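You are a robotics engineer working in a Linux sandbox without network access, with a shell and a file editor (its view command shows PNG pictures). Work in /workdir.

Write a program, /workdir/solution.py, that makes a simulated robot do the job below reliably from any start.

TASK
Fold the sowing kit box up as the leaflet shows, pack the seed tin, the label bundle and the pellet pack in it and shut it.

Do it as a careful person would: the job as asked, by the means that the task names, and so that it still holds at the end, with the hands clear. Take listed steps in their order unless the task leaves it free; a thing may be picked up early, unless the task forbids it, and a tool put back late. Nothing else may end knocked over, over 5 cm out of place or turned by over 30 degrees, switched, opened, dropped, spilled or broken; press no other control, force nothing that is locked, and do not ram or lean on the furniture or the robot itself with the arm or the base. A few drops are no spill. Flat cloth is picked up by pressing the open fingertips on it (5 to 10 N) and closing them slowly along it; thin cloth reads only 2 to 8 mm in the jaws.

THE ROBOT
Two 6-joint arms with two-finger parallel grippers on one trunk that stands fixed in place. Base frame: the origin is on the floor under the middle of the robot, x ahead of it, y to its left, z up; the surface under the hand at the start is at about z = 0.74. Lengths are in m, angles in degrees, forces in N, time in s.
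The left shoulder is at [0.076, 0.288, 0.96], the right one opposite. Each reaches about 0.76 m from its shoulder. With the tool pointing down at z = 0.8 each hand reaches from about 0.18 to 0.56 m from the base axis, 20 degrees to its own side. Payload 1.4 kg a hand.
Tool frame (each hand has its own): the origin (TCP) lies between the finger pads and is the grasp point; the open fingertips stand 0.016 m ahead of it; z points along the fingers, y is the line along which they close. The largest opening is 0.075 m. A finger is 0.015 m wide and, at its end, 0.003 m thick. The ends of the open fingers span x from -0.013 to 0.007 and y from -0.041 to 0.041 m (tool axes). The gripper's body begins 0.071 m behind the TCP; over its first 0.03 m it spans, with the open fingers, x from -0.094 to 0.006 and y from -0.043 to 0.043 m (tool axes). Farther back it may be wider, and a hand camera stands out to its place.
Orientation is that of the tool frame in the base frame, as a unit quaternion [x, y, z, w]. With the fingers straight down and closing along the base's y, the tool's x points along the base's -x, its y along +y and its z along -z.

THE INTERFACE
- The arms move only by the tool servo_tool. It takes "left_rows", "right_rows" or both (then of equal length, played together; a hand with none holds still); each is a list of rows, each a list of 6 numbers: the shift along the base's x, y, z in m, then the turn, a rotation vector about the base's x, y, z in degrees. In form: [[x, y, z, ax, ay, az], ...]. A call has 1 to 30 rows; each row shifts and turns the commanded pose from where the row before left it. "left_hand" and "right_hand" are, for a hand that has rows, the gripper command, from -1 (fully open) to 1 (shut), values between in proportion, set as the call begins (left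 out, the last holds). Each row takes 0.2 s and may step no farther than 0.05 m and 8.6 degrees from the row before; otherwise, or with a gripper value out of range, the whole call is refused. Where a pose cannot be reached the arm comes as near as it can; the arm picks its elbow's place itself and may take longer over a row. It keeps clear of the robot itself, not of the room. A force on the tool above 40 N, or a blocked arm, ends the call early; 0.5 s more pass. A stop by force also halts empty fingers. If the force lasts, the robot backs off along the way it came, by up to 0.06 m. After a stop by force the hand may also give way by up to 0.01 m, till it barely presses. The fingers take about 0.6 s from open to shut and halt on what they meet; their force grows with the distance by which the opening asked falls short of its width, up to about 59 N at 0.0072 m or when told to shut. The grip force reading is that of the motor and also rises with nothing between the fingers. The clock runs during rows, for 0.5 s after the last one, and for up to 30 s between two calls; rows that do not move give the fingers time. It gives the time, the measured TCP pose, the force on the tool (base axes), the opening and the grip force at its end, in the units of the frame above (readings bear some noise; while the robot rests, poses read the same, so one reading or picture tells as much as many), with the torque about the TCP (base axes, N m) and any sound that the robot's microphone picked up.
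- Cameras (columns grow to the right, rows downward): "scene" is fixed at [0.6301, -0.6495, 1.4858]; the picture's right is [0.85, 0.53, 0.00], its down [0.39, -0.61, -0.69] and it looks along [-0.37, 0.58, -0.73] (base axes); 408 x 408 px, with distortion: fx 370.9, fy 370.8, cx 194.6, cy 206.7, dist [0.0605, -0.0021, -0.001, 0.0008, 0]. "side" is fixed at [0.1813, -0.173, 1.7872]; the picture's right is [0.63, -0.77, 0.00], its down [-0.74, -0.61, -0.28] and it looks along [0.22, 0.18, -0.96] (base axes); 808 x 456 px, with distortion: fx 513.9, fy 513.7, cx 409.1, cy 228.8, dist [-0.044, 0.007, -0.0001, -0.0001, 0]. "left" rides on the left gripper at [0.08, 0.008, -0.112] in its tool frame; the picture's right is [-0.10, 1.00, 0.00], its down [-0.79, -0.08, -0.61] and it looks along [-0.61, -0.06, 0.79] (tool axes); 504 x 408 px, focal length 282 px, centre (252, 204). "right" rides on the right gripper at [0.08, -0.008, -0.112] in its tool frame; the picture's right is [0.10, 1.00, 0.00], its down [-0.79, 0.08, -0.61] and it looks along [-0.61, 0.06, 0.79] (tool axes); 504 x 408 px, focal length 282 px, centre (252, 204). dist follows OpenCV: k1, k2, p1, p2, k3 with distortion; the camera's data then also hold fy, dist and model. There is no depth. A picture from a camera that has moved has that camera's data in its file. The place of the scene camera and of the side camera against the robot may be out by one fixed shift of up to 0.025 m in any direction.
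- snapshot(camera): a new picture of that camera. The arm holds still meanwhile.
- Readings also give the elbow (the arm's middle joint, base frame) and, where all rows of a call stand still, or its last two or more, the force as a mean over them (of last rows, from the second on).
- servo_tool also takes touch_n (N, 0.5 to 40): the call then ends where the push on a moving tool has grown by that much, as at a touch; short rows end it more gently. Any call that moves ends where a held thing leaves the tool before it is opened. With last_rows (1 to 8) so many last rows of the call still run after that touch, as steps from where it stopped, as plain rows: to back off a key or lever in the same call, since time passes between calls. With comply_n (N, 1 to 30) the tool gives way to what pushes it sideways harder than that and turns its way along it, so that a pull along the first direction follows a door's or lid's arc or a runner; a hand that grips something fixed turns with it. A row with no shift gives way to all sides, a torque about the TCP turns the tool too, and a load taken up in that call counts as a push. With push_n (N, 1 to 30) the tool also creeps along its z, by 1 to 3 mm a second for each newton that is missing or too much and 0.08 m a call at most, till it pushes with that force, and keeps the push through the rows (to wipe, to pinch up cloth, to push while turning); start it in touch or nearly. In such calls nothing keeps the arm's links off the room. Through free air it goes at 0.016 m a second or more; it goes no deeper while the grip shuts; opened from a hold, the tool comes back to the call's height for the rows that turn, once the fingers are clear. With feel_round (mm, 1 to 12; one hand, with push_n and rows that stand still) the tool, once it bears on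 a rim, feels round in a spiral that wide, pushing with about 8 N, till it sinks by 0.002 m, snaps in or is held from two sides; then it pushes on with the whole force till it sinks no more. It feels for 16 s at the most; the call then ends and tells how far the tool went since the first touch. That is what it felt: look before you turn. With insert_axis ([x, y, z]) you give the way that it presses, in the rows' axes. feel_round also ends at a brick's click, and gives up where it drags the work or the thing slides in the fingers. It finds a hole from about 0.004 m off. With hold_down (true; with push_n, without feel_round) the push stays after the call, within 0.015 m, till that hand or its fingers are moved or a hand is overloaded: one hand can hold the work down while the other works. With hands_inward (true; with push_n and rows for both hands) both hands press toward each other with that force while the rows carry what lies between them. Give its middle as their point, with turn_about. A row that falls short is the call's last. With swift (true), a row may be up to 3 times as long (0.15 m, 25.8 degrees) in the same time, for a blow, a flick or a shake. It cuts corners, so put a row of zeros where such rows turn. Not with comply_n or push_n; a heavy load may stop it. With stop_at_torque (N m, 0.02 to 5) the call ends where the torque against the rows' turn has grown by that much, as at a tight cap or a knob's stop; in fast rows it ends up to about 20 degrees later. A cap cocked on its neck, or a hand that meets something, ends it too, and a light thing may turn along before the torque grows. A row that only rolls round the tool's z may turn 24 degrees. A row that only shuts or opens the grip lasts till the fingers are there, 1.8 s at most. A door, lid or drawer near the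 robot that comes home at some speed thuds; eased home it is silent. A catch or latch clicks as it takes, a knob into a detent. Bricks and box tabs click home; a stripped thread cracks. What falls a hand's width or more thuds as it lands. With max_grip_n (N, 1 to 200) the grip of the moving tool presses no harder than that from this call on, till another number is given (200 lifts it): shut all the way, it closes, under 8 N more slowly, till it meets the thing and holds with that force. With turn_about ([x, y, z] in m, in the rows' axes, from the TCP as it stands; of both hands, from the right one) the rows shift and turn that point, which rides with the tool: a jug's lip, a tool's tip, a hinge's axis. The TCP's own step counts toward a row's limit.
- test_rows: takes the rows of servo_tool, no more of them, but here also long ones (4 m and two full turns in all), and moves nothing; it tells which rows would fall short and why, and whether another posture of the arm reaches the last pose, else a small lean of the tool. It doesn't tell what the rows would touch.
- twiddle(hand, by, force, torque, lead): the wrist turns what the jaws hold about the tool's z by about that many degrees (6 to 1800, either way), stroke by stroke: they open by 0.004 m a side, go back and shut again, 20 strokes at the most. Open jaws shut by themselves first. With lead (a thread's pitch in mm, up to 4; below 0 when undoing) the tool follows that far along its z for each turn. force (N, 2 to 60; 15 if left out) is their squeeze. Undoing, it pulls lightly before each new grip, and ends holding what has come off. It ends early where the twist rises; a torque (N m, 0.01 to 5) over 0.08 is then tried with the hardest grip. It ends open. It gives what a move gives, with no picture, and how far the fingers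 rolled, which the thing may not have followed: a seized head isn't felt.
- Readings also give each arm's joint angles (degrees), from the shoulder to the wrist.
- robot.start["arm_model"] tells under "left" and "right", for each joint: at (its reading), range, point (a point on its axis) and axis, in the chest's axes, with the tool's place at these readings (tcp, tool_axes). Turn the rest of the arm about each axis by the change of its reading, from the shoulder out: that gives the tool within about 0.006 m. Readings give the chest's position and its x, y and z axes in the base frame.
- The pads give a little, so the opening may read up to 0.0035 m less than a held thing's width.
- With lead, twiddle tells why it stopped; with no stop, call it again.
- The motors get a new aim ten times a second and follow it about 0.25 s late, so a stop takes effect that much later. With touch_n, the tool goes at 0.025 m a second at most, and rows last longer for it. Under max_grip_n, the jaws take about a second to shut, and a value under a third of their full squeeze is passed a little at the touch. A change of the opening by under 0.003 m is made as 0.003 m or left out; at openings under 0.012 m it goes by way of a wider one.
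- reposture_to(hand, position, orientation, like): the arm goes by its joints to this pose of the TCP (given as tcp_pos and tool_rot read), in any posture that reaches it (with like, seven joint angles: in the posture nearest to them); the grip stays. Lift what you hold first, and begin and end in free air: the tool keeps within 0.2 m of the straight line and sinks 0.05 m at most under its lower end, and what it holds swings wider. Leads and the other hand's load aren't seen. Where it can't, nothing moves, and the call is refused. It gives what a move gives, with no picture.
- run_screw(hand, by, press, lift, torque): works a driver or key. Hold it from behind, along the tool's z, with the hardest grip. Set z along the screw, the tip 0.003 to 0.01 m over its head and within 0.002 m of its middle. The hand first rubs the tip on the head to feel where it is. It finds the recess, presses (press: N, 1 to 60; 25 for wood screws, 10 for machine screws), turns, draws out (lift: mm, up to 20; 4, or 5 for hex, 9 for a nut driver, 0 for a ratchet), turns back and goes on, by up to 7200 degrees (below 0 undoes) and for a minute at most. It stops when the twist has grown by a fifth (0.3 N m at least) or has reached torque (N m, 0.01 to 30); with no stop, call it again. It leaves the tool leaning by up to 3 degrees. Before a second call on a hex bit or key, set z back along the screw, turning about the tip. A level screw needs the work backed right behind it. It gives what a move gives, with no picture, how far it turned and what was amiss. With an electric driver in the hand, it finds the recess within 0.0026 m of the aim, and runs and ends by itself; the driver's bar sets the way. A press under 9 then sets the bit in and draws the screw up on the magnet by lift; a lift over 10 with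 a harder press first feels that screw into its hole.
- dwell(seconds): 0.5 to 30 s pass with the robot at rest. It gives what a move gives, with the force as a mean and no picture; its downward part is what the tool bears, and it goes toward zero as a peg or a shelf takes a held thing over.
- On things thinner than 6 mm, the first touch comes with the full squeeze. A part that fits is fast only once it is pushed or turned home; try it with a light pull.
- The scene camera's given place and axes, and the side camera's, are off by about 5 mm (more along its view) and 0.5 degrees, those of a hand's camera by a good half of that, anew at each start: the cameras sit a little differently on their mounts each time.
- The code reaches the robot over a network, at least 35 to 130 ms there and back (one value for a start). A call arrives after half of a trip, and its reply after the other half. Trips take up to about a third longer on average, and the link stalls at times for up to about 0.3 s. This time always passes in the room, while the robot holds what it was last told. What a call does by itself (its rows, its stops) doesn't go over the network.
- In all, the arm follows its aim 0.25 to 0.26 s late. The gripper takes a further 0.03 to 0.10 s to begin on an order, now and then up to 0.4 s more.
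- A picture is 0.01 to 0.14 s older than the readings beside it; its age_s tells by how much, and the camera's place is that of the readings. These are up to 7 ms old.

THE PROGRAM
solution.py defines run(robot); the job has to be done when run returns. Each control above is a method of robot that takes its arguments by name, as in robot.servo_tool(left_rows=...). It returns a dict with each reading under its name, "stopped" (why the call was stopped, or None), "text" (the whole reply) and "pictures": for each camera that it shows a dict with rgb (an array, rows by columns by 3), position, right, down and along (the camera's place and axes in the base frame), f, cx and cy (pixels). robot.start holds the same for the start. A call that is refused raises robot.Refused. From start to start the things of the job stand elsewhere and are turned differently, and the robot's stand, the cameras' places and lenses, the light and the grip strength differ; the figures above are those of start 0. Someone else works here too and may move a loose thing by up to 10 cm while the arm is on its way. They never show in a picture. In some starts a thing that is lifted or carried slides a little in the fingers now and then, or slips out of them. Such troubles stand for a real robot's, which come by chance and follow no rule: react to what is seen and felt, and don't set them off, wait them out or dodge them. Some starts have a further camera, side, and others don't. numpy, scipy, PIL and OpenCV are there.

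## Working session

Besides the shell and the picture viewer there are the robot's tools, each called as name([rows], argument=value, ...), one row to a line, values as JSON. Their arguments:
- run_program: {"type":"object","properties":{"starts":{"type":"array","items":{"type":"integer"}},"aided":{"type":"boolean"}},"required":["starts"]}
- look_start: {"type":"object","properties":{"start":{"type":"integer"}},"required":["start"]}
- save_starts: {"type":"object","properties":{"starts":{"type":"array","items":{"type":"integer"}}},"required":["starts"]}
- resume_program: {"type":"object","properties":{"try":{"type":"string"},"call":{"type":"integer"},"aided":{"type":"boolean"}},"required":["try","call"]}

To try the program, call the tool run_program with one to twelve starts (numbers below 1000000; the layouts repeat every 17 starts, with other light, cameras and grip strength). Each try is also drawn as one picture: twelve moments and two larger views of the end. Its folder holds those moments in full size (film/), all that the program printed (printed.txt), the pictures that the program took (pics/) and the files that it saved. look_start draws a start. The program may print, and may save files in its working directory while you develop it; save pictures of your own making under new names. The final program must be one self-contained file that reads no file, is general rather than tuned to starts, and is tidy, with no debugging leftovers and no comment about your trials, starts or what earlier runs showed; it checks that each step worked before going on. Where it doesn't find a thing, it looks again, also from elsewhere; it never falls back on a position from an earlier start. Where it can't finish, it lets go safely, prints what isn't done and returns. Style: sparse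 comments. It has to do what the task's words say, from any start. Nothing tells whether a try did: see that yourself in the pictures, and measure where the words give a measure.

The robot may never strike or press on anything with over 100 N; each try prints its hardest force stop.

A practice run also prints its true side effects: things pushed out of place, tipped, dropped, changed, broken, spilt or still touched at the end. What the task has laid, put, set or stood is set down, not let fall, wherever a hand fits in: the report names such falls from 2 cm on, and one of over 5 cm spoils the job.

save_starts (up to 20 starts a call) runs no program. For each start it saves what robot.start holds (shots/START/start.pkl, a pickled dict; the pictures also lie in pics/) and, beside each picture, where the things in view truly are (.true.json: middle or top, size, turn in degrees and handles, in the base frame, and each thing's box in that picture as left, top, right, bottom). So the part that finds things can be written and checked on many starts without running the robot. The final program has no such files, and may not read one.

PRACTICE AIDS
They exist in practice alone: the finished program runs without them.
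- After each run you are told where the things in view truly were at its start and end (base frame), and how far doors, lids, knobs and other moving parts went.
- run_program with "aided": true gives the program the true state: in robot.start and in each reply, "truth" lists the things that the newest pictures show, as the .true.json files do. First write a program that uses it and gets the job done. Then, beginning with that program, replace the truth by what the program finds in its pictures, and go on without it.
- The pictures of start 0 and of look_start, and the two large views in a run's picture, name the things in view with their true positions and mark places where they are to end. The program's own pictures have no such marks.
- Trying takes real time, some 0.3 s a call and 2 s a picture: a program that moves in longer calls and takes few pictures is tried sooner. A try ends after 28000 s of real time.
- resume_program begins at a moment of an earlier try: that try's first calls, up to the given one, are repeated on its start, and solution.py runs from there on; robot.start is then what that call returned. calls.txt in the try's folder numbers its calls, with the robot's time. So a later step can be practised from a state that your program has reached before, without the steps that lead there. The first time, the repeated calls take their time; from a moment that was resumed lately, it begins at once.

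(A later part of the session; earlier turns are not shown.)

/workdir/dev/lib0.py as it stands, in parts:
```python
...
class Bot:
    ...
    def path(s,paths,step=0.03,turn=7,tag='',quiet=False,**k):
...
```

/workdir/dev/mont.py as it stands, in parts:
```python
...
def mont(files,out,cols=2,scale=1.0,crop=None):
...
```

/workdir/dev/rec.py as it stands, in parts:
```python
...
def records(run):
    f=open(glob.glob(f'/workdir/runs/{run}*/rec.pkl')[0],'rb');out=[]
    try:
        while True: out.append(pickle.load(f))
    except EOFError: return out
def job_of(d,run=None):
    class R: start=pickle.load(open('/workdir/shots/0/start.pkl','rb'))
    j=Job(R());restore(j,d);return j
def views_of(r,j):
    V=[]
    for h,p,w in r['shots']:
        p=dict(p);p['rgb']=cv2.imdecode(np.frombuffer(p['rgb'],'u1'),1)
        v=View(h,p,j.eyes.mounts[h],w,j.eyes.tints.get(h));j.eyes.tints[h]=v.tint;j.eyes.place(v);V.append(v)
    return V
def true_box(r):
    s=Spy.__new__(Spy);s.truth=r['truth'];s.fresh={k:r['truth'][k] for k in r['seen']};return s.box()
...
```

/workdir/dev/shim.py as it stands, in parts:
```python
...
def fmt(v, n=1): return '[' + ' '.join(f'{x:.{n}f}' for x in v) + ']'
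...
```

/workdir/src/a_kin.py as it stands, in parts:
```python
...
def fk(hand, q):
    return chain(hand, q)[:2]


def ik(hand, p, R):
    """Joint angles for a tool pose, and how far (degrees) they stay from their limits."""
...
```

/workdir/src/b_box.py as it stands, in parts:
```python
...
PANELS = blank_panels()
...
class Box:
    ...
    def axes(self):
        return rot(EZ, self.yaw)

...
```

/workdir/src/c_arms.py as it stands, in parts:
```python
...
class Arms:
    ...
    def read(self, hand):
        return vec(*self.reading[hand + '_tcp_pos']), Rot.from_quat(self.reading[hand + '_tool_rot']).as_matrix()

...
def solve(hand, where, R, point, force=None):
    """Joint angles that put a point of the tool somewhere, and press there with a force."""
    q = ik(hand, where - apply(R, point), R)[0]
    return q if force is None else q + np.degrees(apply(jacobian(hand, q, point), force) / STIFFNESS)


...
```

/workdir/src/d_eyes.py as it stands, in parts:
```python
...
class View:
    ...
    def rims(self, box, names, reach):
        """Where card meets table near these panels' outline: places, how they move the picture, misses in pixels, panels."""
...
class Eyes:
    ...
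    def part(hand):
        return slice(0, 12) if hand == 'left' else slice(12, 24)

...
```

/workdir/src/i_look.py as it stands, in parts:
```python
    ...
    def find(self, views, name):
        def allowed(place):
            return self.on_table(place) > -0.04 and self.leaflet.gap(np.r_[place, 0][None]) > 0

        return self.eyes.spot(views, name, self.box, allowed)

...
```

```bash
cd /workdir && cat src/d_eyes.py
```

```text
FINGERTIPS = vec((0.0062, -0.0391, 0.0145), (0.0062, 0.0391, 0.0145))
RIG_SPREAD = np.tile([0.5, 0.5, 0.5, 2.5, 2.5, 2.5, 3, 3, 3, 0.35, 0.35, 0.35], 2)
PLAY = vec(0.2, 0.12, 0.1, 0.17, 0.3, 0.25)


def sample(image, uv):
    at = (uv.reshape(len(uv), -1, 2) - 0.5).astype('f4')
    return cv2.remap(image, at, None, cv2.INTER_LINEAR).reshape(uv.shape[:-1] + image.shape[2:])


def outline_points(step=0.006):
    """For each panel: points along its edges with their outward directions, and points all over it."""
    marks = {}
    for name, (_, _, _, outline) in PANELS.items():
        rows = []
        for a, b in zip(outline, np.roll(outline, -1, 0)):
            out = unit(vec(b[1] - a[1], a[0] - b[0]))
            out *= np.sign(out @ (a - outline.mean(0)))
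            n = int(np.linalg.norm(b - a) / step)
            rows += [(*(a + (b - a) * (k + 0.5) / n), 0, *out, 0) for k in range(n)]
        rows = np.array(rows)
        tabs = (rows[:, 1] < -0.177) & (np.abs(np.abs(rows[:, 0]) - 0.046) < 0.02)
        inner = grid(*[np.linspace(lo, hi, 2 * int((hi - lo) / 0.013) + 3)[1::2] for lo, hi in zip(outline.min(0), outline.max(0))]).T
        hull = ConvexHull(outline).equations
        inner = inner[(inner @ hull[:, :2].T + hull[:, 2] < -0.002).all(1)]
        marks[name] = rows[~tabs, :3], rows[~tabs, 3:], np.c_[inner, np.full(len(inner), CARD / 2)], hull
    return marks


MARKS = outline_points()


def family(name):
    """A panel and all that hang on it."""
    return [name] + [n for child, panel in PANELS.items() if panel[0] == name for n in family(child)]


def blocked(box, eye, points, names=PANELS, ahead=0.0):
    """Whether these panels cross each line of sight more than so far ahead of its point."""
    rays = points - eye
    limit = 1 - ahead / np.linalg.norm(rays, axis=1)
    hit = np.zeros(len(points), bool)
    for name in names:
        R, t = box.frames()[name]
        origin, local, hull = (eye - t) @ R, rays @ R, MARKS[name][3]
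        along = (CARD / 2 - origin[2]) / (local[:, 2] + 1e-12)
        crossing = origin[:2] + along[:, None] * local[:, :2]
        hit |= (along < limit) & (along > 0) & ((crossing @ hull[:, :2].T + hull[:, 2]).max(1) < 0)
    return hit


def masked(image, uv):
    """The sum of an image over the convex hull of these pixels."""
    low = np.maximum(np.floor(uv.min(0)), 0).astype(int)
    window = image[low[1]:max(int(uv[:, 1].max()) + 1, 0), low[0]:max(int(uv[:, 0].max()) + 1, 0)]
    if not window.size:
        return 0.0
    fine = 4 if window.size < 3000 else 1
    mask = np.zeros((fine * window.shape[0], fine * window.shape[1]), 'u1')
    cv2.fillConvexPoly(mask, cv2.convexHull((((uv - low) * fine - 0.5) * 8).astype('i4')), 255, shift=3)
    return float((cv2.resize(mask, window.shape[::-1], interpolation=cv2.INTER_AREA) * window).sum()) / 255


class View:
    """A picture from a hand's camera. Colours are judged against the tint that the table has in that camera."""

    def __init__(self, hand, picture, mount, width, tint=None):
        self.hand, self.f, self.centre = hand, picture['f'], vec(picture['cx'], picture['cy'])
        tool = camera_axes(picture) @ mount[1].T
        self.joints = ik(hand, picture['position'] - tool @ mount[0], tool)[0]
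        self.play = np.zeros(6)
        self.rgb = np.asarray(picture['rgb'], 'f4') + 3
        self.place, self.axes = mount
        self.free = np.ones(self.rgb.shape[:2], 'f4')
        shape = hand_points(hand, round(width, 3))
        shape = shape[(shape[:, 0] < 0.009) & (shape[:, 2] > -0.09)]
        fingers = [shape[(shape[:, 1] * s >= 0) & (shape[:, 2] > -0.06)] for s in (-1, 1)]
        for part in fingers + [shape[shape[:, 2] < -0.06] * (1, 1.1, 1)]:
            cv2.fillConvexPoly(self.free, cv2.convexHull(self.project(part).astype('i4')), 0)
        self.free = cv2.erode(self.free, np.ones((13, 13)))
        free = self.free > 0
        red, green, blue = cv2.split(cv2.GaussianBlur(self.rgb, (0, 0), 0.7))
        hue = np.log(np.dstack([red / blue, green * green / (red * blue)]))
        if tint is None:
            lit = hue[free & (green > 85) & (blue < 245)]
            tint = np.median(lit[lit[:, 0] < np.percentile(lit[:, 0], 3) + 0.18], axis=0)
        self.tint, (self.warm, leaf) = tint, cv2.split(hue - tint)
        self.table = free & (self.warm < 0.14) & (leaf < 0.25) & (green > 45) & (blue < 245)
        self.brown = free & (self.warm > np.where(red > 250, 0.28, 0.42)) & (leaf > -0.2) & (leaf < 0.3)
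        self.white = free & ~self.table & ~self.brown & (np.abs(leaf) < 0.2) & (blue > 130)
        self.keys = {'seed tin': free & (leaf > 0.3) & (self.warm < 0.35) & (green > 25),
                     'label bundle': free & (leaf < -0.2) & (self.warm > 0.8),
                     'pellet pack': free & (leaf > 0.3) & (self.warm > 0.45)}
        self.card = self.brown.astype('f4') - self.table
        self.gradient = np.dstack(np.gradient(cv2.GaussianBlur(np.log(green), (0, 0), 0.6))[::-1])

    def project(self, points):
        p = (points - self.place) @ self.axes
        return p[..., :2] / np.maximum(p[..., 2:], 0.01) * self.f + self.centre

    def rays(self, uv):
        return np.c_[(uv - self.centre) / self.f, np.ones(len(uv))] @ self.axes.T

    def ground(self, uv, z):
        rays = self.rays(uv)
        return self.place + rays * (z - self.place[2]) / np.minimum(rays[:, 2:], -0.01)

    def slope(self, points, normals):
        """How the picture of each point moves along a normal as the point moves."""
        depth = (points - self.place) @ self.axes[:, 2]
        along = ((self.project(points) - self.centre) * normals).sum(1)
        return np.c_[self.f * normals, -along] @ self.axes.T / depth[:, None]

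    def edges(self, box, names):
        """The visible edge points of these panels: places, pixels, normals, panels, and which have no card beyond."""
        parts = []
        for name in names:
            (R, t), (points, out, _, _) = box.frames()[name], MARKS[name]
            points, along = points @ R.T + t, np.c_[-out[:, 1], out[:, 0], out[:, 2]] @ R.T
            parts.append((points, along, out @ R.T, np.tile(R[:, 2], (len(out), 1)), np.full(len(out), name, object)))
        points, along, out, up, owner = map(np.concatenate, zip(*parts))
        normals = unit((self.project(points + 0.001 * along) - self.project(points))[:, ::-1] * (1, -1) + 1e-9)
        slope = self.slope(points, normals)
        sign = np.sign((slope * out).sum(1, keepdims=True))
        normals, slope = normals * sign, slope * sign
        points = points + CARD * up * ((slope * up).sum(1, keepdims=True) > 0)
        uv = self.project(points)
        seen = (sample(self.free, uv) > 0.9) & ~blocked(box, self.place, points, ahead=0.008)
        beyond = points + 3.5 * slope / (slope * slope).sum(1, keepdims=True)
        return points[seen], uv[seen], normals[seen], owner[seen], ~blocked(box, self.place, beyond[seen], ahead=-1)

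    def rims(self, box, names, reach):
        """Where card meets table near these panels' outline: places, how they move the picture, misses in pixels, panels."""
        points, uv, normals, owner, outer = self.edges(box, names)
        if not outer.any():
            return np.zeros((0, 3)), np.zeros((0, 3)), np.zeros(0), owner[:0]
        points, uv, normals, owner = points[outer], uv[outer], normals[outer], owner[outer]
        steps = np.arange(-reach - 2.5, reach + 2.6, 0.5)
        line = uv[:, None] + steps[:, None] * normals[:, None]
        card, warm = sample(self.card, line), sample(self.warm, line)
        drop = warm[:, 3:-7] - warm[:, 7:-3]
        strength = np.where((card[:, :-10] > 0.5) & (card[:, 10:] < -0.5), drop * (1 - 0.4 * (steps[5:-5] / reach) ** 2), 0)
        i, k = np.arange(len(uv)), np.clip(strength.argmax(1), 1, strength.shape[1] - 2)
        a, b, c = drop[i, k - 1], drop[i, k], drop[i, k + 1]
        miss = steps[k + 5] + 0.5 * np.clip(0.5 * (a - c) / np.minimum(a - 2 * b + c, -1e-6), -1, 1)
        found = strength[i, k] > 0.1
        return points[found], self.slope(points[found], normals[found]), miss[found], owner[found]

    def cover(self, box):
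        mask = np.zeros(self.free.shape, 'u1')
        for name in PANELS:
            cv2.fillConvexPoly(mask, cv2.convexHull((self.project(box.corners(name)) * 8 - 4).astype('i4')), 1, shift=3)
        return mask > 0

    def agreement(self, box, names):
        """How well the box covers the card that is seen, and these panels' inner edges lie on edges of the picture."""
        score = float(self.card[self.cover(box)].sum())
        points, uv, normals, _, outer = self.edges(box, names)
        if not outer.all():
            contrast = np.abs((sample(self.gradient, uv[~outer]) * normals[~outer]).sum(1))
            score += 25 * (np.minimum(contrast / 0.06, 1) - 0.3).sum()
        return score

    def evidence(self, name, box):
        """Pictures of what speaks for and against a thing, each with the share of its length that it bears on."""
        key = self.keys[name]
        if name == 'label bundle':
            return [(0.95, (key | self.brown & ~self.cover(box)).astype('f4') - self.table), (0.22, 4 * key - 2 * self.free)]
        return [(1.0, (key | self.white & (name == 'seed tin')).astype('f4') - self.table - self.brown)]


def camera_axes(picture):
    return Rot.from_matrix(np.c_[picture['right'], picture['down'], picture['along']]).as_matrix()


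def turning(axis, point):
    """The twist of a turn by one degree."""
    return np.radians(np.r_[axis, np.cross(point, axis)])


class Eyes:
    """The hand cameras. The rig holds, for each arm, the errors of its six joints and of its camera's mount."""

    def __init__(self, arms):
        self.arms, self.mounts, self.tints = arms, {}, {}
        self.rig, self.known, self.certainty = np.zeros(24), np.zeros(24), np.diag(RIG_SPREAD ** -2.0)
        for hand in HANDS:
            (p, R), picture = arms.read(hand), arms.reading['pictures'][hand]
            self.mounts[hand] = (picture['position'] - p) @ R, R.T @ camera_axes(picture)

    @staticmethod
    def part(hand):
        return slice(0, 12) if hand == 'left' else slice(12, 24)

    def take(self, hand):
        picture = self.arms.robot.snapshot(camera=hand)['pictures'][hand]
        view = View(hand, picture, self.mounts[hand], self.arms.width(hand), self.tints.get(hand))
        self.tints[hand] = view.tint
        self.place(view)
        return view

    def place(self, view):
        """Sets the camera's true pose and returns the twists of the rig's errors."""
        error, (place, axes) = self.rig[self.part(view.hand)], self.mounts[view.hand]
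        p, R, points, joints = chain(view.hand, view.joints + error[:6] + view.play)
        view.place = p + R @ (place + error[6:9] / 1000)
        view.axes = R @ Rot.from_rotvec(error[9:], degrees=True).as_matrix() @ axes
        return np.array([*map(turning, joints, points), *np.c_[0 * R, R.T / 1000], *[turning(a, view.place) for a in R.T]])

    def sight_fingers(self, views):
        """Corrects a camera's mount by where it shows the open fingertips."""
        view, part = views[0], self.part(views[0].hand)
        place, axes = view.place, view.axes = self.mounts[view.hand]
        light = np.max([v.rgb.max(2) for v in views], axis=0)
        for tip, (u, v) in zip(FINGERTIPS, view.project(FINGERTIPS).astype(int)):
            window = cv2.resize(light[v - 22:v + 22, u - 22:u + 22], None, fx=4, fy=4)
            dark, bright = np.percentile(window[-30:], 15), np.median(window[:20])
            labels = cv2.connectedComponents((window < (dark + bright) / 2).astype('u1'))[1]
            rows, columns = np.nonzero(labels == np.bincount(labels[-1], labels[-1] > 0).argmax())
            if bright > 1.4 * dark and rows.min() > 0:
                top = rows < rows.min() + 12
                seen = vec(u - 22, v - 22) + (vec(columns[top].mean(), rows[top].mean()) + 0.5) / 4
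                slope, J = view.slope(np.tile(tip, (2, 1)), np.eye(2)), np.zeros((2, 24))
                J[:, part.start + 6:part.stop] = -np.c_[slope / 1000, np.radians(np.cross(tip - place, slope))]
                self.certainty += J.T @ J
                self.rig = self.known = self.rig + np.linalg.solve(self.certainty, J.T @ (seen - view.project(tip) - J @ self.rig))
        self.place(view)

    def locate(self, views, box, reach, turn, step=0.012):
        """The pose near a guess at which the box best covers the card that is seen, and how well it does."""
        spots = grid(np.arange(-0.16, 0.17, 0.02), np.arange(-0.21, 0.35, 0.02), [0]).T
        inner = np.vstack([MARKS[n][2][::2] @ R.T + t for n, (R, t) in box.frames().items()])
        spots = box.world(spots[cdist(spots[:, :2], box.local(inner)[:, :2]).min(1) < 0.035])
        points = np.vstack([inner, spots])
        labels = [np.r_[np.ones(len(inner)), -1.0 * ~blocked(box, v.place, spots, ahead=-1)] for v in views]
        shifts = grid(*[np.arange(-r, r + step / 2, step) for r in np.broadcast_to(reach, 2)], [0]).T
        best = -np.inf, box
        for yaw in box.yaw + np.arange(-turn, turn + 1, 500 * step):
            moved = Box(box.x, box.y, yaw).world(box.local(points)) + shifts[:, None]
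            scores = sum(sample(v.card, v.project(moved)) @ label for v, label in zip(views, labels))
            x, y, _ = shifts[np.argmax(scores)]
            best = max(best, (scores.max(), Box(box.x + x, box.y + y, wrap(yaw), box.angles)), key=lambda b: b[0])
        return best[1], best[0] / len(points)

    def fit(self, views, box, reaches, creases=(), names=PANELS, calibrate=False):
        """Fits the box's pose, these creases (name -> spread), the joints' play and maybe the rig to the card's outline."""
        creases, start = dict(creases), box
        first = 3 + len(creases)
        spread = np.r_[0.05, 0.05, 15, list(creases.values()), np.ones(24), np.tile(PLAY, len(views))]
        prior = np.diag(spread ** -2.0)
        prior[first:first + 24, first:first + 24] = self.certainty * (1 if calibrate else 1e6)
        x = np.r_[np.zeros(first), (self.rig - self.known) * calibrate, np.ravel([v.play for v in views])]
        for reach in reaches:
            rows, misses = [], []
            for i, view in enumerate(views):
                twists = self.place(view)
                points, slope, miss, owner = view.rims(box, names, reach)
                moments, J = np.c_[np.cross(points, slope), slope], np.zeros((len(miss), len(x)))
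                J[:, :3] = np.c_[slope[:, :2], moments @ turning(EZ, vec(box.x, box.y, 0))]
                for k, name in enumerate(creases):
                    J[:, 3 + k] = moments @ turning(*box.hinge(name)[::-1]) * np.isin(owner, family(name))
                J[:, first:first + 24][:, self.part(view.hand)] = -moments @ twists.T
                J[:, first + 24 + 6 * i:][:, :6] = -moments @ twists[:6].T
                rows.append(J)
                misses.append(miss)
            J, miss, step = np.vstack(rows), np.concatenate(misses), np.zeros(len(x))
            for scale in np.geomspace(reach, max(reach / 6, 0.6), 5):
                weight = 1 / (1 + ((miss - J @ step) / scale) ** 2) / max(scale, 0.8) ** 2
                certainty = J.T @ (J * weight[:, None]) + prior
                step = np.linalg.solve(certainty, J.T @ (weight * miss) - prior @ x)
            x += step
            box = Box(start.x + x[0], start.y + x[1], start.yaw + x[2], start.angles)
            box = box.bent({n: start.angles[n] + a for n, a in zip(creases, x[3:])})
            self.rig = self.known + x[first:first + 24] if calibrate else self.rig
            for view, play in zip(views, x[first + 24:].reshape(-1, 6)):
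                view.play = play.copy()
                self.place(view)
        return box, np.linalg.inv(certainty)[first:first + 24, first:first + 24]

    def calibrate(self, views, box):
        """Finds the arms' errors from views of the flat blank, taking them in one by one."""
        for n in range(1, len(views) + 1):
            box, _ = self.fit(views[:n], box, (32, 20, 12, 6), calibrate=True)
        box, spread = self.fit(views, box, (4, 3, 2), calibrate=True)
        self.known, self.certainty = self.rig, np.linalg.inv(spread)
        self.arms.offset = {h: self.rig[self.part(h)][:6] for h in HANDS}
        return box

    def scan(self, views, box, name, angles):
        states = [box.bent({name: a}) for a in angles]
        return max(states, key=lambda s: sum(v.agreement(s, family(name)) for v in views))

    def track(self, views, box, changed, loose):
        """The box as these views show it. The changed creases may have any angle; the loose ones a few degrees more or less."""
        steady = [n for n in PANELS if not any(n in family(c) for c in changed)]
        box = self.fit(views, box, (24, 12, 6, 3), names=steady)[0]
        for name in changed * 2:
            box = self.scan(views, box, name, np.arange(-36 if 'ear' in name else 0, 125, 4))
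        for name in (changed + loose) * 2:
            box = self.scan(views, box, name, box.angles[name] + vec(0, -1, 1, -2, 2, -4, 4, -6, 6))
        return self.fit(views, box, (3, 2), dict.fromkeys(changed + loose, 1.5))[0]

    def spot(self, views, name, box, allowed):
        """Finds a thing by its colour and fits its outline, or returns None."""
        evidence, seeds, best = [v.evidence(name, box) for v in views], [], (0.45, None)
        for view in views:
            _, _, stats, centres = cv2.connectedComponentsWithStats(cv2.dilate(view.keys[name].astype('u1'), np.ones((3, 3))))
            for place in view.ground(centres[1:][stats[1:, 4] > 40] + 0.5, TABLE + 0.014):
                if allowed(place) and all(np.linalg.norm(place - s) > 0.02 for s in seeds):
                    seeds.append(place)
        for x, y, _ in seeds:
            z = TABLE + CARD * (slab_gap(vec((x, y, TABLE)), box.slabs()) < 0.002)

            def fits(pose):
                item = Item(name, (*pose[:2], z), pose[2])
                return [sum(masked(image, v.project(item.points(share))) for share, image in e) for v, e in zip(views, evidence)]

            pose = max((vec(x, y, a) for a in range(0, 180, 15)), key=lambda p: sum(fits(p)))
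            moves = np.r_[[[0, 0, 0]], np.eye(3), -np.eye(3)] * (1, 1, 1000)
            for step in np.repeat((0.008, 0.004, 0.002, 0.001, 0.0005), 3):
                pose = max(pose + step * moves, key=lambda p: sum(fits(p)))
            item = Item(name, (*pose[:2], z), pose[2])
            areas = [cv2.contourArea(cv2.convexHull(v.project(item.points()).astype('f4'))) for v in views]
            best = max(best, ((np.array(fits(pose)) / (np.array(areas) + 50)).max(), item), key=lambda b: b[0])
        return best[1]


def plan_view(views, step=0.004):
    """The table's plane in cells, and for each view which of them look like table, card or paper, and which it sees."""
    x, y = np.meshgrid(np.arange(0.1, 0.95, step), np.arange(-0.7, 0.7, step), indexing='ij')
    cells = np.dstack([x, y, 0 * x + TABLE])
    return cells, [np.moveaxis(sample(np.dstack([v.table, v.brown, v.white, v.free]).astype('f4'), v.project(cells)) > 0.5, 2, 0) for v in views]


def find_table(views, box):
    """Half-planes that bound the part of the table top that was seen."""
    cells, layers = plan_view(views)
    votes = sum(2.0 * table - seen for table, _, _, seen in layers)
    top = cv2.morphologyEx((votes > 0).astype('u1'), cv2.MORPH_OPEN, np.ones((5, 5)))
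    top |= slab_gap(cells[..., None, :], box.slabs()) < 0.012
    _, labels, stats, _ = cv2.connectedComponentsWithStats(top)
    inside = (labels == 1 + np.argmax(stats[1:, 4])) & (votes > 0)
    return ConvexHull(cells[inside][:, :2]).equations


def find_leaflet(views):
    """The leaflet's foot is the nearest long line along which the table gives way to white paper."""
    cells, layers = plan_view(views)
    foot = np.any([table[:-5] & table[1:-4] & ~table[2:-3] & white[4:-1] & white[5:] for table, _, white, _ in layers], axis=0)
    points, lines = cells[2:-3][foot], []
    for angle in np.arange(-40, 40.5, 1):
        across, along = (points @ rot(EZ, angle))[:, :2].T
        for offset in np.arange(0.35, 0.9, 0.003):
            on = np.unique(np.round(along[np.abs(across - offset) < 0.005] / 0.004)) * 0.004
            run = max(np.split(on, np.flatnonzero(np.diff(on) > 0.05) + 1), key=len)
            if len(run) > 30:
                ends = vec((offset, run[0], TABLE), (offset, max(run[-1], run[0] + LEAFLET_WIDTH), TABLE)) @ rot(EZ, angle).T
                lines.append((len(run), ends))
    if lines:
        nearest = min(ends[:, 0].mean() for _, ends in lines)
        return Leaflet(*max((line for line in lines if line[1][:, 0].mean() < nearest + 0.06), key=lambda line: line[0])[1])
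```

```bash
cd /workdir && cat dev/t12.py && ls runs/060_start0 | head -40 && cat runs/060_start0/out.txt | cut -c1-200 | head -90
```

```text
def run(robot):
    job=DevJob(robot);spy=job.spy;arms=job.arms;spy.verbose=False;self=job
    for name,hand,flip,lean,spot,az in (('right side','right',-1,-20,0.03,75),('right side','right',-1,-20,0.03,75)):
        spy.snapshot('side');T=spy.box();job.box=box=T
        _, crease, out, _ = PANELS[name];inset=0.009
        width, span = reach_of(name) + inset + 0.011, reach_of(name) * cosd(box.angles[name]) + inset
        def pad(R, flip, opening, share=1.0): return vec(low_corner(R), -flip * (opening / 2 + 0.001) * (2 * share - 1), TIP)
        place = box.world(crease + spot * np.cross(out, EZ) - inset * out + CARD / 2 * EZ)
        axis=box.hinge(name)[1];R = box.axes @ astride(out, -2.6, lean, flip);top=48
        def at(place, roll, opening, press, share=1.0):
            axes, point = rot(axis, roll) @ R, pad(R, flip, opening, share)
            return pressing(hand, place + axes @ (point - pad(R, flip, opening)), axes, point, press)
        def anchor(): return arms.point(hand, pad(R, flip, arms.width(hand)))
        def tell(w,pic=False):
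            w_=arms.width(hand);b=spy.box();Rm=arms.pose(hand)[1]
            say(w,'pin',fmt(b.local(anchor())*1e3),'out',fmt(b.local(arms.point(hand,pad(R,flip,w_,0)))*1e3),'roll',fmt(rotvec(Rm@R.T)@b.axes),f'w{w_*1e3:.1f} g{arms.reading[hand+"_grip_force"]} a{b.angles[name]}',fmt(-np.array(arms.reading[hand+'_force'])@b.axes,0))
            if pic: spy.photo(OTHER[hand],f'p{spy.n}')
        self.park(hand)
        job.view(OTHER[hand],box.world(vec(0.1,-0.03,0.01)),az,35,0.25)
        self.travel(hand, at(place + 0.06 * EZ, 0, width, 0), width)
        lead = arms.settle(hand, place + 0.008 * EZ, R, pad(R, flip, width));tell('hover',1)
        arms.move(hand, at(place + lead, 0, width, 2), step=0.004);tell('touch')
        arms.move(hand, at(np.r_[anchor()[:2], place[2]], 0, width, 19, 0.6), step=0.012);tell('press',1)
        arms.move(hand, at(anchor(), 0, span, 19, 0.75), 0, step=0.002, max_grip_n=16)
        held = arms.jaws(hand, 0, 16, wait=2);tell('shut',1)
        place, rolls = anchor(), np.linspace(0, top + 3, 20)
        for k in range(1,19,2):
            try: arms.move(hand, [at(place, a, held - 0.007 * a / top, 19) for a in rolls[k:k+2]])
            except Trouble as e: say(e);break
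            tell(f'r{rolls[k+1]:.0f}',k in(3,7,11))
            if arms.width(hand)<0.03: break
        job.recover()
calls.txt
film
film.png
log.pkl
out.txt
p135.png
p138.png
p142.png
p145.png
p148.png
p162.png
p165.png
p169.png
p172.png
p175.png
p178.png
pics
printed.txt
solution.py
states.pkl
hover pin [73.4 -29.9 11.7] out [143.8 -30.3 9.1] roll [-0.1 -0.5 -0.3] w68.4 g0.1 a0.0 [-1 -0 0]
touch pin [71.3 -29.9 1.9] out [141.7 -29.9 -1.0] roll [-0.2 -0.2 0.1] w68.4 g0.0 a0.0 [-1 -1 -1]
press pin [71.2 -33.3 -2.6] out [141.3 -32.8 -5.2] roll [-0.9 -0.4 0.5] w68.1 g0.1 a0.0 [1 -0 -18]
shut pin [72.3 -33.2 -2.8] out [128.2 -33.1 -4.8] roll [0.3 -0.5 0.2] w54.0 g10.0 a0.1 [-1 -0 -19]
r5 pin [72.6 -32.1 -2.6] out [127.8 -31.9 0.1] roll [1.0 -5.4 0.4] w53.3 g12.4 a5.7 [-0 0 -19]
r11 pin [72.2 -31.4 -2.2] out [126.5 -31.3 5.6] roll [1.1 -10.8 0.4] w52.9 g10.7 a12.0 [-2 -0 -19]
r16 pin [76.9 -31.4 -1.6] out [115.6 -31.3 7.4] roll [0.6 -15.7 0.2] w37.7 g0.0 a2.9 [0 -0 -16]
r21 pin [78.2 -33.2 -0.7] out [80.1 -33.2 -0.1] roll [0.0 -19.0 0.5] w0.0 g0.9 a2.9 [1 -0 -15]
hover pin [72.2 -30.4 10.7] out [142.6 -30.7 7.9] roll [-0.3 -0.3 -0.3] w68.4 g0.1 a2.9 [0 1 -1]
touch pin [71.5 -31.6 1.5] out [141.8 -31.8 -1.1] roll [-0.5 -0.5 -0.2] w68.4 g0.1 a2.9 [1 1 -2]
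press pin [70.8 -34.4 -2.5] out [141.2 -34.1 -5.1] roll [-0.9 -0.4 0.1] w68.4 g0.0 a2.9 [1 -0 -18]
shut pin [71.3 -34.4 -3.0] out [127.6 -35.0 -4.9] roll [0.7 -0.7 -0.0] w54.4 g13.0 a3.0 [-1 0 -18]
r5 pin [70.6 -33.5 -2.6] out [127.0 -33.9 -0.1] roll [1.2 -5.2 0.1] w54.4 g12.1 a8.3 [-1 -1 -21]
r11 pin [70.4 -32.9 -2.3] out [125.8 -33.2 5.7] roll [1.2 -10.8 0.2] w54.0 g10.1 a15.1 [-1 0 -18]
r16 pin [78.1 -32.5 -1.4] out [124.4 -33.1 10.7] roll [1.1 -17.1 -0.1] w45.9 g7.7 a20.7 [0 -0 -18]
r21 pin [79.4 -32.4 -0.7] out [122.5 -33.0 14.6] roll [1.0 -22.1 -0.1] w43.7 g16.9 a25.4 [-2 -1 -14]
r27 pin [79.7 -32.4 -0.1] out [121.2 -33.0 19.2] roll [0.8 -27.5 -0.2] w43.7 g15.8 a30.8 [-2 -2 -12]
r32 pin [79.7 -31.8 1.0] out [118.4 -32.7 23.9] roll [1.2 -33.2 -0.5] w42.9 g12.9 a36.5 [-2 -0 -11]
r38 pin [79.0 -31.0 1.1] out [115.6 -31.9 27.1] roll [1.2 -38.1 -0.4] w42.9 g11.5 a41.7 [-3 -1 -9]
r43 pin [80.5 -31.1 3.1] out [112.1 -31.5 30.8] roll [1.4 -43.9 -0.0] w40.0 g11.4 a47.9 [-3 -1 -9]
r48 pin [80.3 -31.0 3.6] out [109.3 -31.4 33.9] roll [1.7 -48.9 0.0] w40.0 g11.0 a52.8 [-3 -0 -9]
```

```bash
cd /workdir && cp -r src /tmp/src_ctx9 && sed -n 140,158p src/f_two.py >/dev/null; grep -n "def push" -A48 src/f_two.py | sed -n 33,48p; cat dev/mont.py; cat ss o oe
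```

```text
135-                cost[keep] += (140 if k < 4 else 50) * np.maximum(stand_off - 0.008, 0)
136-                keep = keep[score[keep] > 2]
137-            works += [(score[i], cost[i], hand, joints[i], joints[i], 0, (hand, i)) for i in keep]
138-        middle = states[len(states) // 2]
139-        place = middle.frames()[name][0] @ np.r_[spot, 0] + middle.frames()[name][1]
140-        (hand, i), stance, _ = self.pair(works, spots, states[::len(states) // 4], press, self.pushing(middle, creases, place), 'the ' + name)
141-        say(name, hand, azimuth[i], tilt[i], spin[i], turn[i], 'hold', stance[0], fmt(box.local(stance[1]) * 1e3), fmt(-stance[2][:, 2], 2))
142-        R = leaning(azimuth[i], tilt[i], spin[i] + way * turn[i] * angles)
143-        p, point = map(np.concatenate, zip(*[self.touching(s, name, spot, r[None], shape) for s, r in zip(states, R)]))
144-        places = p + apply(R, point)
145-        say('   contact', fmt(np.linalg.norm(point - NOSE, axis=1)[::6] * 1e3, 0), fmt([1e3 * (r @ (c - NOSE)) @ s.frames()[name][0][:, 2] for r, c, s in zip(R, point, states)][::6], 0))
146-        forces = [0.8 * self.pushing(s, creases, c) for s, c in zip(states, places)]
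147-        self.take_hold(stance)
148-        start = places[0] - 0.016 * states[0].frames()[name][0][:, 2]
149-        self.travel(hand, solve(hand, start + 0.05 * EZ, R[0], point[0]), 0)
150-        arms.move(hand, solve(hand, start, R[0], point[0]), step=0.015)
import sys
from PIL import Image, ImageDraw
def mont(files,out,cols=2,scale=1.0,crop=None):
    ims=[Image.open(f).convert('RGB') for f in files]
    if crop: ims=[i.crop(crop) for i in ims]
    ims=[i.resize((int(i.width*scale),int(i.height*scale)),Image.LANCZOS) for i in ims]
    w=max(i.width for i in ims);h=max(i.height for i in ims)
    W=Image.new('RGB',(w*cols,h*((len(ims)+cols-1)//cols)))
    for k,i in enumerate(ims):
        ImageDraw.Draw(i).text((3,3),files[k].split('/')[-1],fill=(255,0,0))
        W.paste(i,((k%cols)*w,(k//cols)*h))
    W.save(out)
if __name__=='__main__':
    mont(sys.argv[4:],sys.argv[1],int(sys.argv[2]),float(sys.argv[3]))
#!/bin/bash
# short logs of the given runs
for r in "$@"; do for d in /workdir/runs/$r*; do echo "=== $(basename $d)"; grep -E '^[^# ]|^  [a-z]|stopped|CRASH|Error|File' $d/out.txt | cut -c1-${W:-190}; done; done
#!/bin/bash
cat $(ls -d /workdir/runs/* | tail -1)/out.txt
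#!/bin/bash
# log (latest, or of run $1) with the err lines joined to their calls
cat $(ls -d /workdir/runs/$1* | tail -1)/out.txt | python3 -c "
import sys,re
out=[]
for l in sys.stdin:
    l=l.rstrip()
    if l.startswith('      err') and out: out[-1]+=' |'+re.sub(r'slid \[-?0 -?0 0\] ','',l[5:]).replace('-0.0','0').replace('.0 ',' ')
    else: out.append(l)
print('\n'.join(re.sub(r'-0\b(?!\.)','0',l)[:230] for l in out))"
```

```bash
cd /workdir && R=runs/060_start0; python - <<'P'
import sys;sys.path.insert(0,'dev')
from mont import mont
R='runs/060_start0/'
mont([R+f'p{n}.png' for n in (138,142,145,148,172,175)],'pics/m.png',3,1.6,crop=(100,60,400,300))
P
```

```text
(no output)
```

View /workdir/pics/m.png

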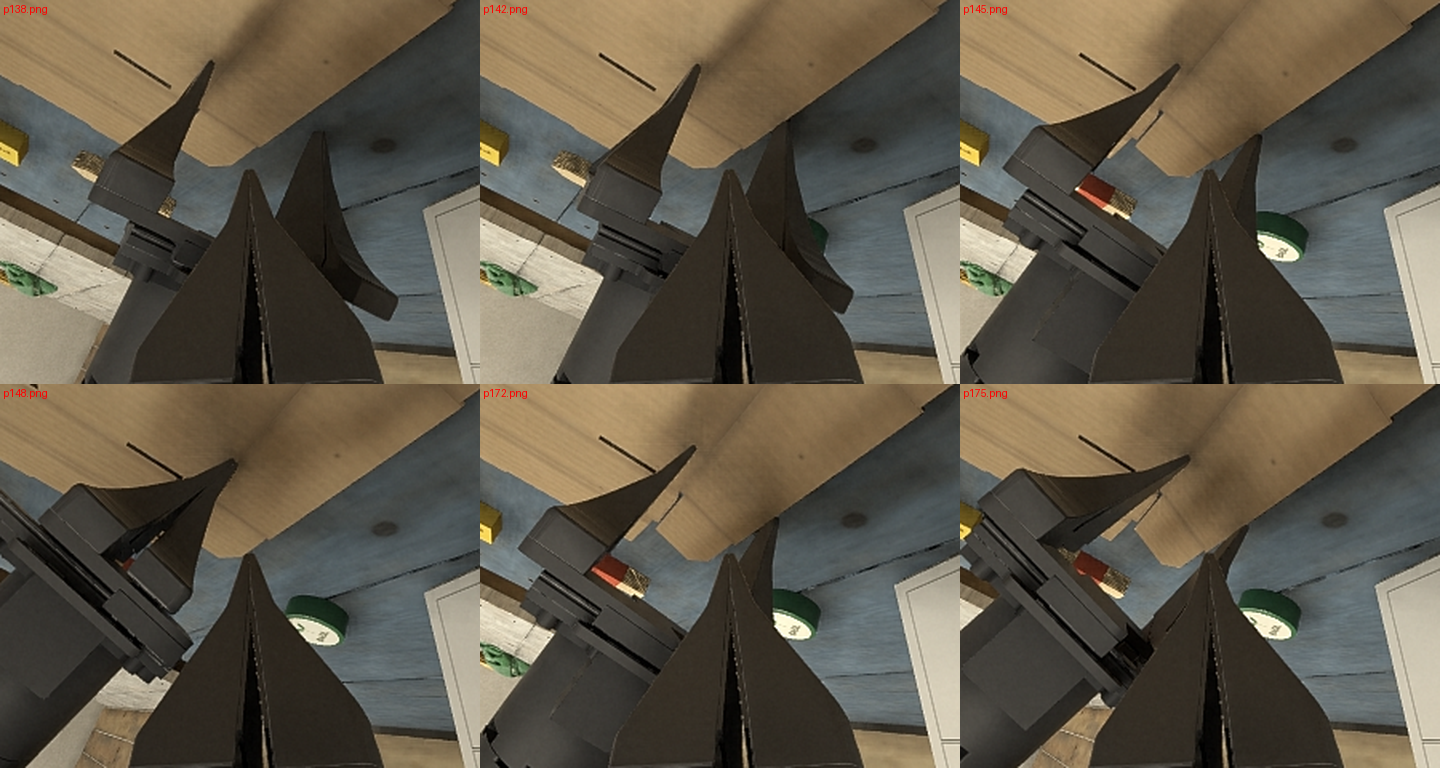

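```bash
cd /workdir && for d in runs/059_start0 runs/059_start13 runs/059_start16; do echo == $d; python - $d <<'P'
import sys,re
L=open(sys.argv[1]+'/out.txt').read().split('\n')
i=0
for i,l in enumerate(L):
    if l.startswith('lift '):
        o=l[5:]
        for j in range(i+1,len(L)):
            m=L[j]
            if m.startswith('  shut'): o+=' |'+m.replace('expected','/')+' then '+re.sub(r'^#\d+ ','',L[j+1])[:70]
            if m.startswith('TROUBLE'): o+=' TROUBLE'
            if m.startswith('LOOK'): o+=' => '+m[m.find('err'):][:60];break
        print(o[:250])
P
done
```

```text
== runs/059_start0
left side right 1 10 42 [-72.5 -0.0 3.0] |  shut 50.0 / 57.8 then R[-111 -1 14] w38 f[1 1 -0] LS=7 box 385 -32 1.8 stopped in row 14 (ri TROUBLE => err -2.6 -0.6 -0.1 LS=7(+2) bundle[8 -1]-0
left side left -1 -10 42 [-72.5 30.0 3.0] |  shut 54.4 / 57.4 then L[-104 32 27] w39 f[3 -2 -2] LS=21 box 383 -34 2.9 stopped in row 19 ( TROUBLE => err -1.7 -0.5 -0.6 LS=21 bundle[13 1]4
right side right -1 -20 48 [72.5 -30.0 3.0] |  shut 55.1 / 57.8 then R[75 -31 3] w0 f[-2 -2 -6] RS=4 box 386 -35 2.9 => err -1.5 -0.5 -0.1 LS=21 RS=4 bundle[9 -0]0
right side right -1 -20 48 [72.5 -30.0 3.0] |  shut 55.1 / 57.7 then R[78 -30 3] w0 f[-2 -1 -6] LS=20 RS=7 box 387 -38 3.0 => err -2.0 0.3 -0.4 LS=20 RS=7 bundle[9 0]0
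right side right -1 -20 48 [72.5 -30.0 3.0] |  shut 58.5 / 57.5 then R[76 -29 4] w0 f[-2 -1 -5] RS=7 box 384 -39 2.2 => err -2.0 0.3 -0.3 LS=20 RS=7 bundle[9 0]0
right side right -1 -20 48 [72.5 0.0 3.0] |  shut 57.3 / 57.5 then R[77 2 3] w0 f[-2 -1 -6] RS=7 box 379 -42 1.1 => err -2.3 0.3 -0.1 LS=20 RS=7(-2) bundle[9 0]0
right side right -1 -10 48 [72.5 -30.0 3.0] |  shut 58.8 / 57.4 then R[74 -25 3] w0 f[-3 -1 -6]  box 374 -43 0.2 => err -2.8 -0.5 -0.2 LS=20 RS=8 bundle[8 -0]0
right side right -1 -10 48 [72.5 -30.0 3.0] |  shut 56.6 / 57.3 then R[90 -24 21] w40 f[-2 -1 -10] RS=56 box 367 -42 -0.2 => err -2.2 -0.0 -0.1 LS=20 RS=24(-2) bundle[9 -0]0
inner wall right -1 0 42 [-20.0 -128.0 3.0] |  shut 46.6 / 49.8 then R[-23 -146 15] w42 f[1 2 -20] WT=4 IW=41 box 365 -47 -0.2 => err -2.9 -0.6 -0.1 IW=15 LS=93 LFE=-42 LBE=-42 RS=91 RFE=-29
== runs/059_start13
left side left -1 -30 42 [-72.5 30.0 3.0] |  shut 46.0 / 57.8 then L[-85 24 21] w44 f[1 -1 -20] LS=47 => err 8.7 -6.0 -0.5 LS=17(-6) bundle[3 -17]-3 t pack[7 -6]-0 M
right side right 1 -10 55 [72.5 -30.0 3.0] |  shut 46.0 / 57.8 then R[90 -33 3] w0 f[-1 -1 -4] RS=0 box 423 -30 3.0 => err 9.8 -5.9 -1.2 LS=17 bundle[4 -16]-4 t pack[6 -9]-1 MISSI
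right side right 1 -10 55 [72.5 -30.0 3.0] |  shut 46.0 / 57.8 then R[90 -36 4] w0 f[-1 -1 -5] RS=0 box 425 -32 3.0 => err 9.9 -6.6 -1.1 LS=17 bundle[4 -16]-4 t pack[6 -9]-1 MISSI
right side right 1 -10 55 [72.5 -30.0 3.0] |  shut 46.4 / 57.8 then R[91 -39 3] w0 f[1 1 -5] RS=8 box 427 -33 3.1 => err 10.2 -6.6 -0.9 LS=17 RS=8(-2) bundle[2 -16]-4 t pack[6 -
== runs/059_start16
```

```bash
cd /workdir && cat dev/rec.py; for d in runs/059_start0 runs/059_start13 runs/059_start16; do echo == $d; grep -E '^(SURVEY|CALIB|  rig|  leaflet)' $d/out.txt | cut -c1-260; done
```

```text
import sys;sys.path.insert(0,'/workdir/dev')
from plan import *
import cv2,json
def records(run):
    f=open(glob.glob(f'/workdir/runs/{run}*/rec.pkl')[0],'rb');out=[]
    try:
        while True: out.append(pickle.load(f))
    except EOFError: return out
def job_of(d,run=None):
    class R: start=pickle.load(open('/workdir/shots/0/start.pkl','rb'))
    j=Job(R());restore(j,d);return j
def views_of(r,j):
    V=[]
    for h,p,w in r['shots']:
        p=dict(p);p['rgb']=cv2.imdecode(np.frombuffer(p['rgb'],'u1'),1)
        v=View(h,p,j.eyes.mounts[h],w,j.eyes.tints.get(h));j.eyes.tints[h]=v.tint;j.eyes.place(v);V.append(v)
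    return V
def true_box(r):
    s=Spy.__new__(Spy);s.truth=r['truth'];s.fresh={k:r['truth'][k] for k in r['seen']};return s.box()
def draw(v,box=None,items=(),k=1):
    im=cv2.resize(np.clip(v.rgb,0,255).astype('u1'),None,fx=k,fy=k,interpolation=cv2.INTER_CUBIC)
    if box:
        p,uv,n,o,outer=v.edges(box,PANELS)
        for a,b in zip(uv,outer): cv2.circle(im,tuple((a*k*16-8).astype(int)),12,(255,0,0) if b else (0,255,0),-1,cv2.LINE_AA,4)
    for i in items:
        for sh in (1,0.22)[:1+('bundle' in i.name)]: cv2.polylines(im,[cv2.convexHull((v.project(i.points(sh))*k*16-8).astype('i4'))],True,(255,0,255),1,cv2.LINE_AA,4)
    return im
def save(ims,cols=3,name='m'):
    ims=list(ims);ims+=[0*ims[0]]*(-len(ims)%cols)
    cv2.imwrite(f'/workdir/pics/{name}.png',np.vstack([np.hstack(ims[i:i+cols]) for i in range(0,len(ims),cols)])[...,::-1])
== runs/059_start0
SURVEY #23 t57 cpu4.4 box 407 93 16.5 err 0.6 -0.2 0.2  ed tin[0 0] bundle[11 -3]0 t pack[0 -1]-0
  leaflet [0.616 -0.047] [0.536 0.365] near 0.174 right -0.546 home [0.385 -0.040 0.000] rig [-0.3 -0.1 0.1 -0.3 1.1 -3.0] [0.1 0.6 0.1 0.1 -1.6 -2.4]
CALIBRATE #127 t246 cpu1.0 box 386 -32 1.5 err -1.9 0.5 -0.3  ed tin[-0 0] bundle[9 0]-5 t pack[-1 -0]-2
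  rig [-0.5 -0.1 0.1 -0.2 1.4 -2.8 -1.0 -2.8 -0.1 -0.2 0.1 0.2] [0.2 0.3 -0.1 0.7 -1.6 -2.6 -3.1 -2.7 2.0 -0.0 0.3 0.1]
== runs/059_start13
SURVEY #22 t52 cpu4.7 box 474 141 17.6 err 15.2 -7.0 -0.5  ed tin[12 -9] bundle[2 -17]-3 t pack[5 -10]-2
  leaflet [0.760 -0.010] [0.797 0.412] near 0.328 right -0.456 home [0.428 -0.040 0.000] rig [0.2 -0.2 -0.5 -3.5 -1.7 0.7] [-1.3 0.3 -0.2 -1.0 0.5 0.7]
CALIBRATE #160 t288 cpu1.1 box 433 -35 2.2 err 10.7 -7.5 -0.8  bundle[3 -17]-3 t pack[10 -8]-1 ed tin[8 -10]
  rig [-0.0 0.0 -0.6 -3.4 -1.5 0.8 -1.7 -0.7 0.5 -0.1 0.1 0.1] [-1.5 0.2 -0.4 -0.6 0.7 0.7 1.6 -1.6 -0.8 -0.2 0.6 0.2]
== runs/059_start16
SURVEY #23 t58 cpu4.4 box 337 128 167.0 err -4.7 0.1 0.0  ed tin[-4 -1] bundle[-7 5]-1 t pack[-3 -2]-1
  leaflet [0.598 -0.073] [0.575 0.355] near 0.17 right -0.498 home [0.385 0.060 180.000] rig [0.1 0.2 0.1 1.1 -0.4 -1.5] [0.1 0.4 -0.1 1.6 -1.2 1.3]
```

```bash
cd /workdir && cat > dev/c1.py <<'P'
from rec import *
np.set_printoptions(precision=2,suppress=True,linewidth=200)
for run in sys.argv[1:]:
    R=[r for r in records(run) if r['kind'] in('survey','calibrate')]
    print(run,[r['truth']['sowing kit box']['centre'] for r in R])
    j=job_of(R[-1]['after'])
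    for r in R:
        T=true_box(r);V=views_of(r,j)
        for v in V:
            # free camera pose against the true box
            for reach in (24,12,6,4,3,2,2):
                pts,sl,miss,_=v.rims(T,PANELS,reach)
                if len(miss)<20: break
                J=-np.c_[np.radians(np.cross(pts-v.place,sl)),sl/1000];st=np.zeros(6)
                for sc in np.geomspace(reach,max(reach/6,.6),5):
                    w=1/(1+((miss-J@st)/sc)**2);H=J.T@(J*w[:,None])+np.diag([1e-2]*3+[1e-3]*3);st=np.linalg.solve(H,J.T@(w*miss))
                v.axes=Rot.from_rotvec(st[:3],degrees=True).as_matrix()@v.axes;v.place=v.place+st[3:]/1000
            if len(miss)<60: continue
            e=j.eyes.rig[j.eyes.part(v.hand)];pl,ax=j.eyes.mounts[v.hand]
            Rt=v.axes@(Rot.from_rotvec(e[9:],degrees=True).as_matrix()@ax).T;pt=v.place-Rt@(pl+e[6:9]/1000)
            q=ik(v.hand,pt,Rt)[0];p0,R0=fk(v.hand,v.joints)
            sd=np.sqrt(np.diag(np.linalg.inv(H)))*0.4
            print(v.hand[0],len(miss),f'{np.median(abs(miss)):.2f}',fmt(v.joints,0),'dq',fmt(q-v.joints,1),'dp',fmt((pt-p0)*1e3,0),'sd',fmt(sd[3:],1))
P
python dev/c1.py 059_start13 059_start0 | sed 's/^\[//' 
```

```text
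059_start13 [[0.459, 0.148, 0.741], [0.422, -0.027, 0.742]]
l 133 0.21 [-6 11 88 76 -4 20] dq [0.5 -4.0 3.9 -4.1 -1.4 0.9] dp [-0 -2 3] sd [0.6 0.8 0.3]
l 114 0.13 [6 -1 87 75 -17 37] dq [0.7 -2.3 0.5 -1.8 -1.3 0.8] dp [2 -0 12] sd [2.2 2.2 1.3]
l 80 0.15 [32 2 104 71 -25 77] dq [4.3 -2.5 2.3 -2.1 -3.0 -3.3] dp [-6 13 7] sd [2.4 2.1 0.8]
l 75 0.16 [-48 20 92 73 24 -59] dq [-1.4 -2.6 3.4 -3.8 -1.2 3.3] dp [-10 -8 -4] sd [1.0 1.2 0.7]
r 96 0.09 [31 1 92 76 -6 -31] dq [1.2 -1.7 1.4 -0.6 0.2 -1.3] dp [-7 4 1] sd [0.8 1.0 2.2]
r 100 0.17 [58 27 83 74 -26 65] dq [0.6 0.0 0.3 -0.4 0.9 -1.2] dp [-5 4 -4] sd [1.0 0.6 1.3]
r 106 0.11 [36 40 53 72 21 9] dq [0.2 -1.5 2.3 -1.7 0.0 -0.3] dp [-3 1 1] sd [0.6 0.6 1.1]
l 112 0.25 [-20 21 80 77 -7 48] dq [0.3 -3.5 4.2 -4.7 -1.2 1.5] dp [2 -3 3] sd [1.0 0.9 0.6]
l 68 0.17 [-18 28 87 65 -12 -53] dq [-0.0 -4.3 5.7 -6.0 -1.1 1.4] dp [-2 -4 1] sd [0.9 0.5 0.6]
l 96 0.25 [-28 36 73 75 6 98] dq [0.3 -3.2 4.6 -5.0 -1.4 1.7] dp [3 -4 3] sd [0.8 0.5 0.4]
l 80 0.21 [-13 50 62 79 -15 40] dq [0.3 -2.3 4.0 -5.1 -0.9 2.1] dp [6 -3 -3] sd [1.6 0.8 0.4]
r 102 0.18 [30 27 70 77 7 -57] dq [0.0 -0.7 0.8 -0.7 0.7 0.1] dp [-1 1 2] sd [1.5 1.3 1.0]
r 60 0.07 [35 45 58 79 -4 -105] dq [-0.0 -0.7 1.4 -1.1 0.7 -0.2] dp [-2 1 -0] sd [1.8 1.9 0.8]
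r 102 0.24 [28 51 55 76 10 -25] dq [-0.0 -1.2 2.0 -1.8 0.5 0.1] dp [-0 1 0] sd [0.4 0.3 0.3]
059_start0 [[0.406, 0.093, 0.741], [0.388, -0.032, 0.742]]
l 124 0.24 [-6 11 87 76 -5 20] dq [-1.2 -0.7 0.3 -0.1 1.7 -2.1] dp [-2 1 1] sd [1.0 1.4 0.6]
l 106 0.16 [6 0 87 76 -17 37] dq [-1.6 3.3 -5.2 2.8 2.0 -1.5] dp [7 -1 4] sd [3.2 2.0 1.4]
l 101 0.29 [31 2 104 71 -24 78] dq [0.1 0.3 0.2 -0.2 0.5 -3.5] dp [-3 1 -4] sd [2.0 2.2 0.3]
l 134 0.18 [-48 21 92 73 24 -59] dq [-0.6 -0.1 0.6 -0.6 1.7 -2.6] dp [3 -1 2] sd [1.0 0.6 0.2]
r 91 0.13 [31 1 93 76 -6 -31] dq [1.1 0.1 -0.0 0.8 -2.1 -3.6] dp [-2 0 -1] sd [1.4 1.1 2.5]
r 80 0.18 [58 27 83 74 -26 65] dq [0.4 -0.3 2.2 -1.3 -2.1 -3.1] dp [-1 -6 -4] sd [2.7 1.4 2.2]
r 156 0.20 [45 28 66 73 6 -0] dq [0.4 0.3 0.3 0.6 -1.9 -2.8] dp [-2 -3 -3] sd [0.5 0.4 0.5]
l 145 0.26 [-27 18 83 77 -6 44] dq [-0.7 0.6 -1.1 0.4 1.8 -2.3] dp [2 2 -1] sd [0.7 0.4 0.4]
l 121 0.13 [-21 19 100 57 -15 -47] dq [-0.8 -0.4 0.5 -0.6 1.6 -2.5] dp [2 1 -0] sd [0.6 0.2 0.2]
l 109 0.19 [-31 27 87 67 3 104] dq [-0.8 0.0 0.0 -0.3 2.2 -2.3] dp [-1 1 -2] sd [0.8 0.4 0.3]
l 92 0.19 [-18 43 72 73 -14 35] dq [-0.3 0.2 -0.3 -0.4 1.4 -3.0] dp [2 3 -2] sd [0.9 0.5 0.3]
r 125 0.19 [31 16 85 70 9 -58] dq [-0.3 1.8 -2.3 2.1 -1.3 -1.8] dp [5 -2 -2] sd [1.4 1.0 0.9]
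r 117 0.14 [29 22 95 56 15 44] dq [0.1 0.9 -1.0 1.3 -1.5 -2.1] dp [-1 -3 -1] sd [0.6 0.3 0.3]
r 85 0.17 [38 33 77 70 -2 -105] dq [-0.2 0.9 -1.0 1.2 -1.6 -2.0] dp [4 -5 -3] sd [1.2 0.8 0.3]
r 86 0.26 [25 47 63 75 16 -36] dq [0.2 0.4 -0.3 0.3 -1.7 -2.2] dp [1 -2 -3] sd [0.9 0.5 0.4]
```

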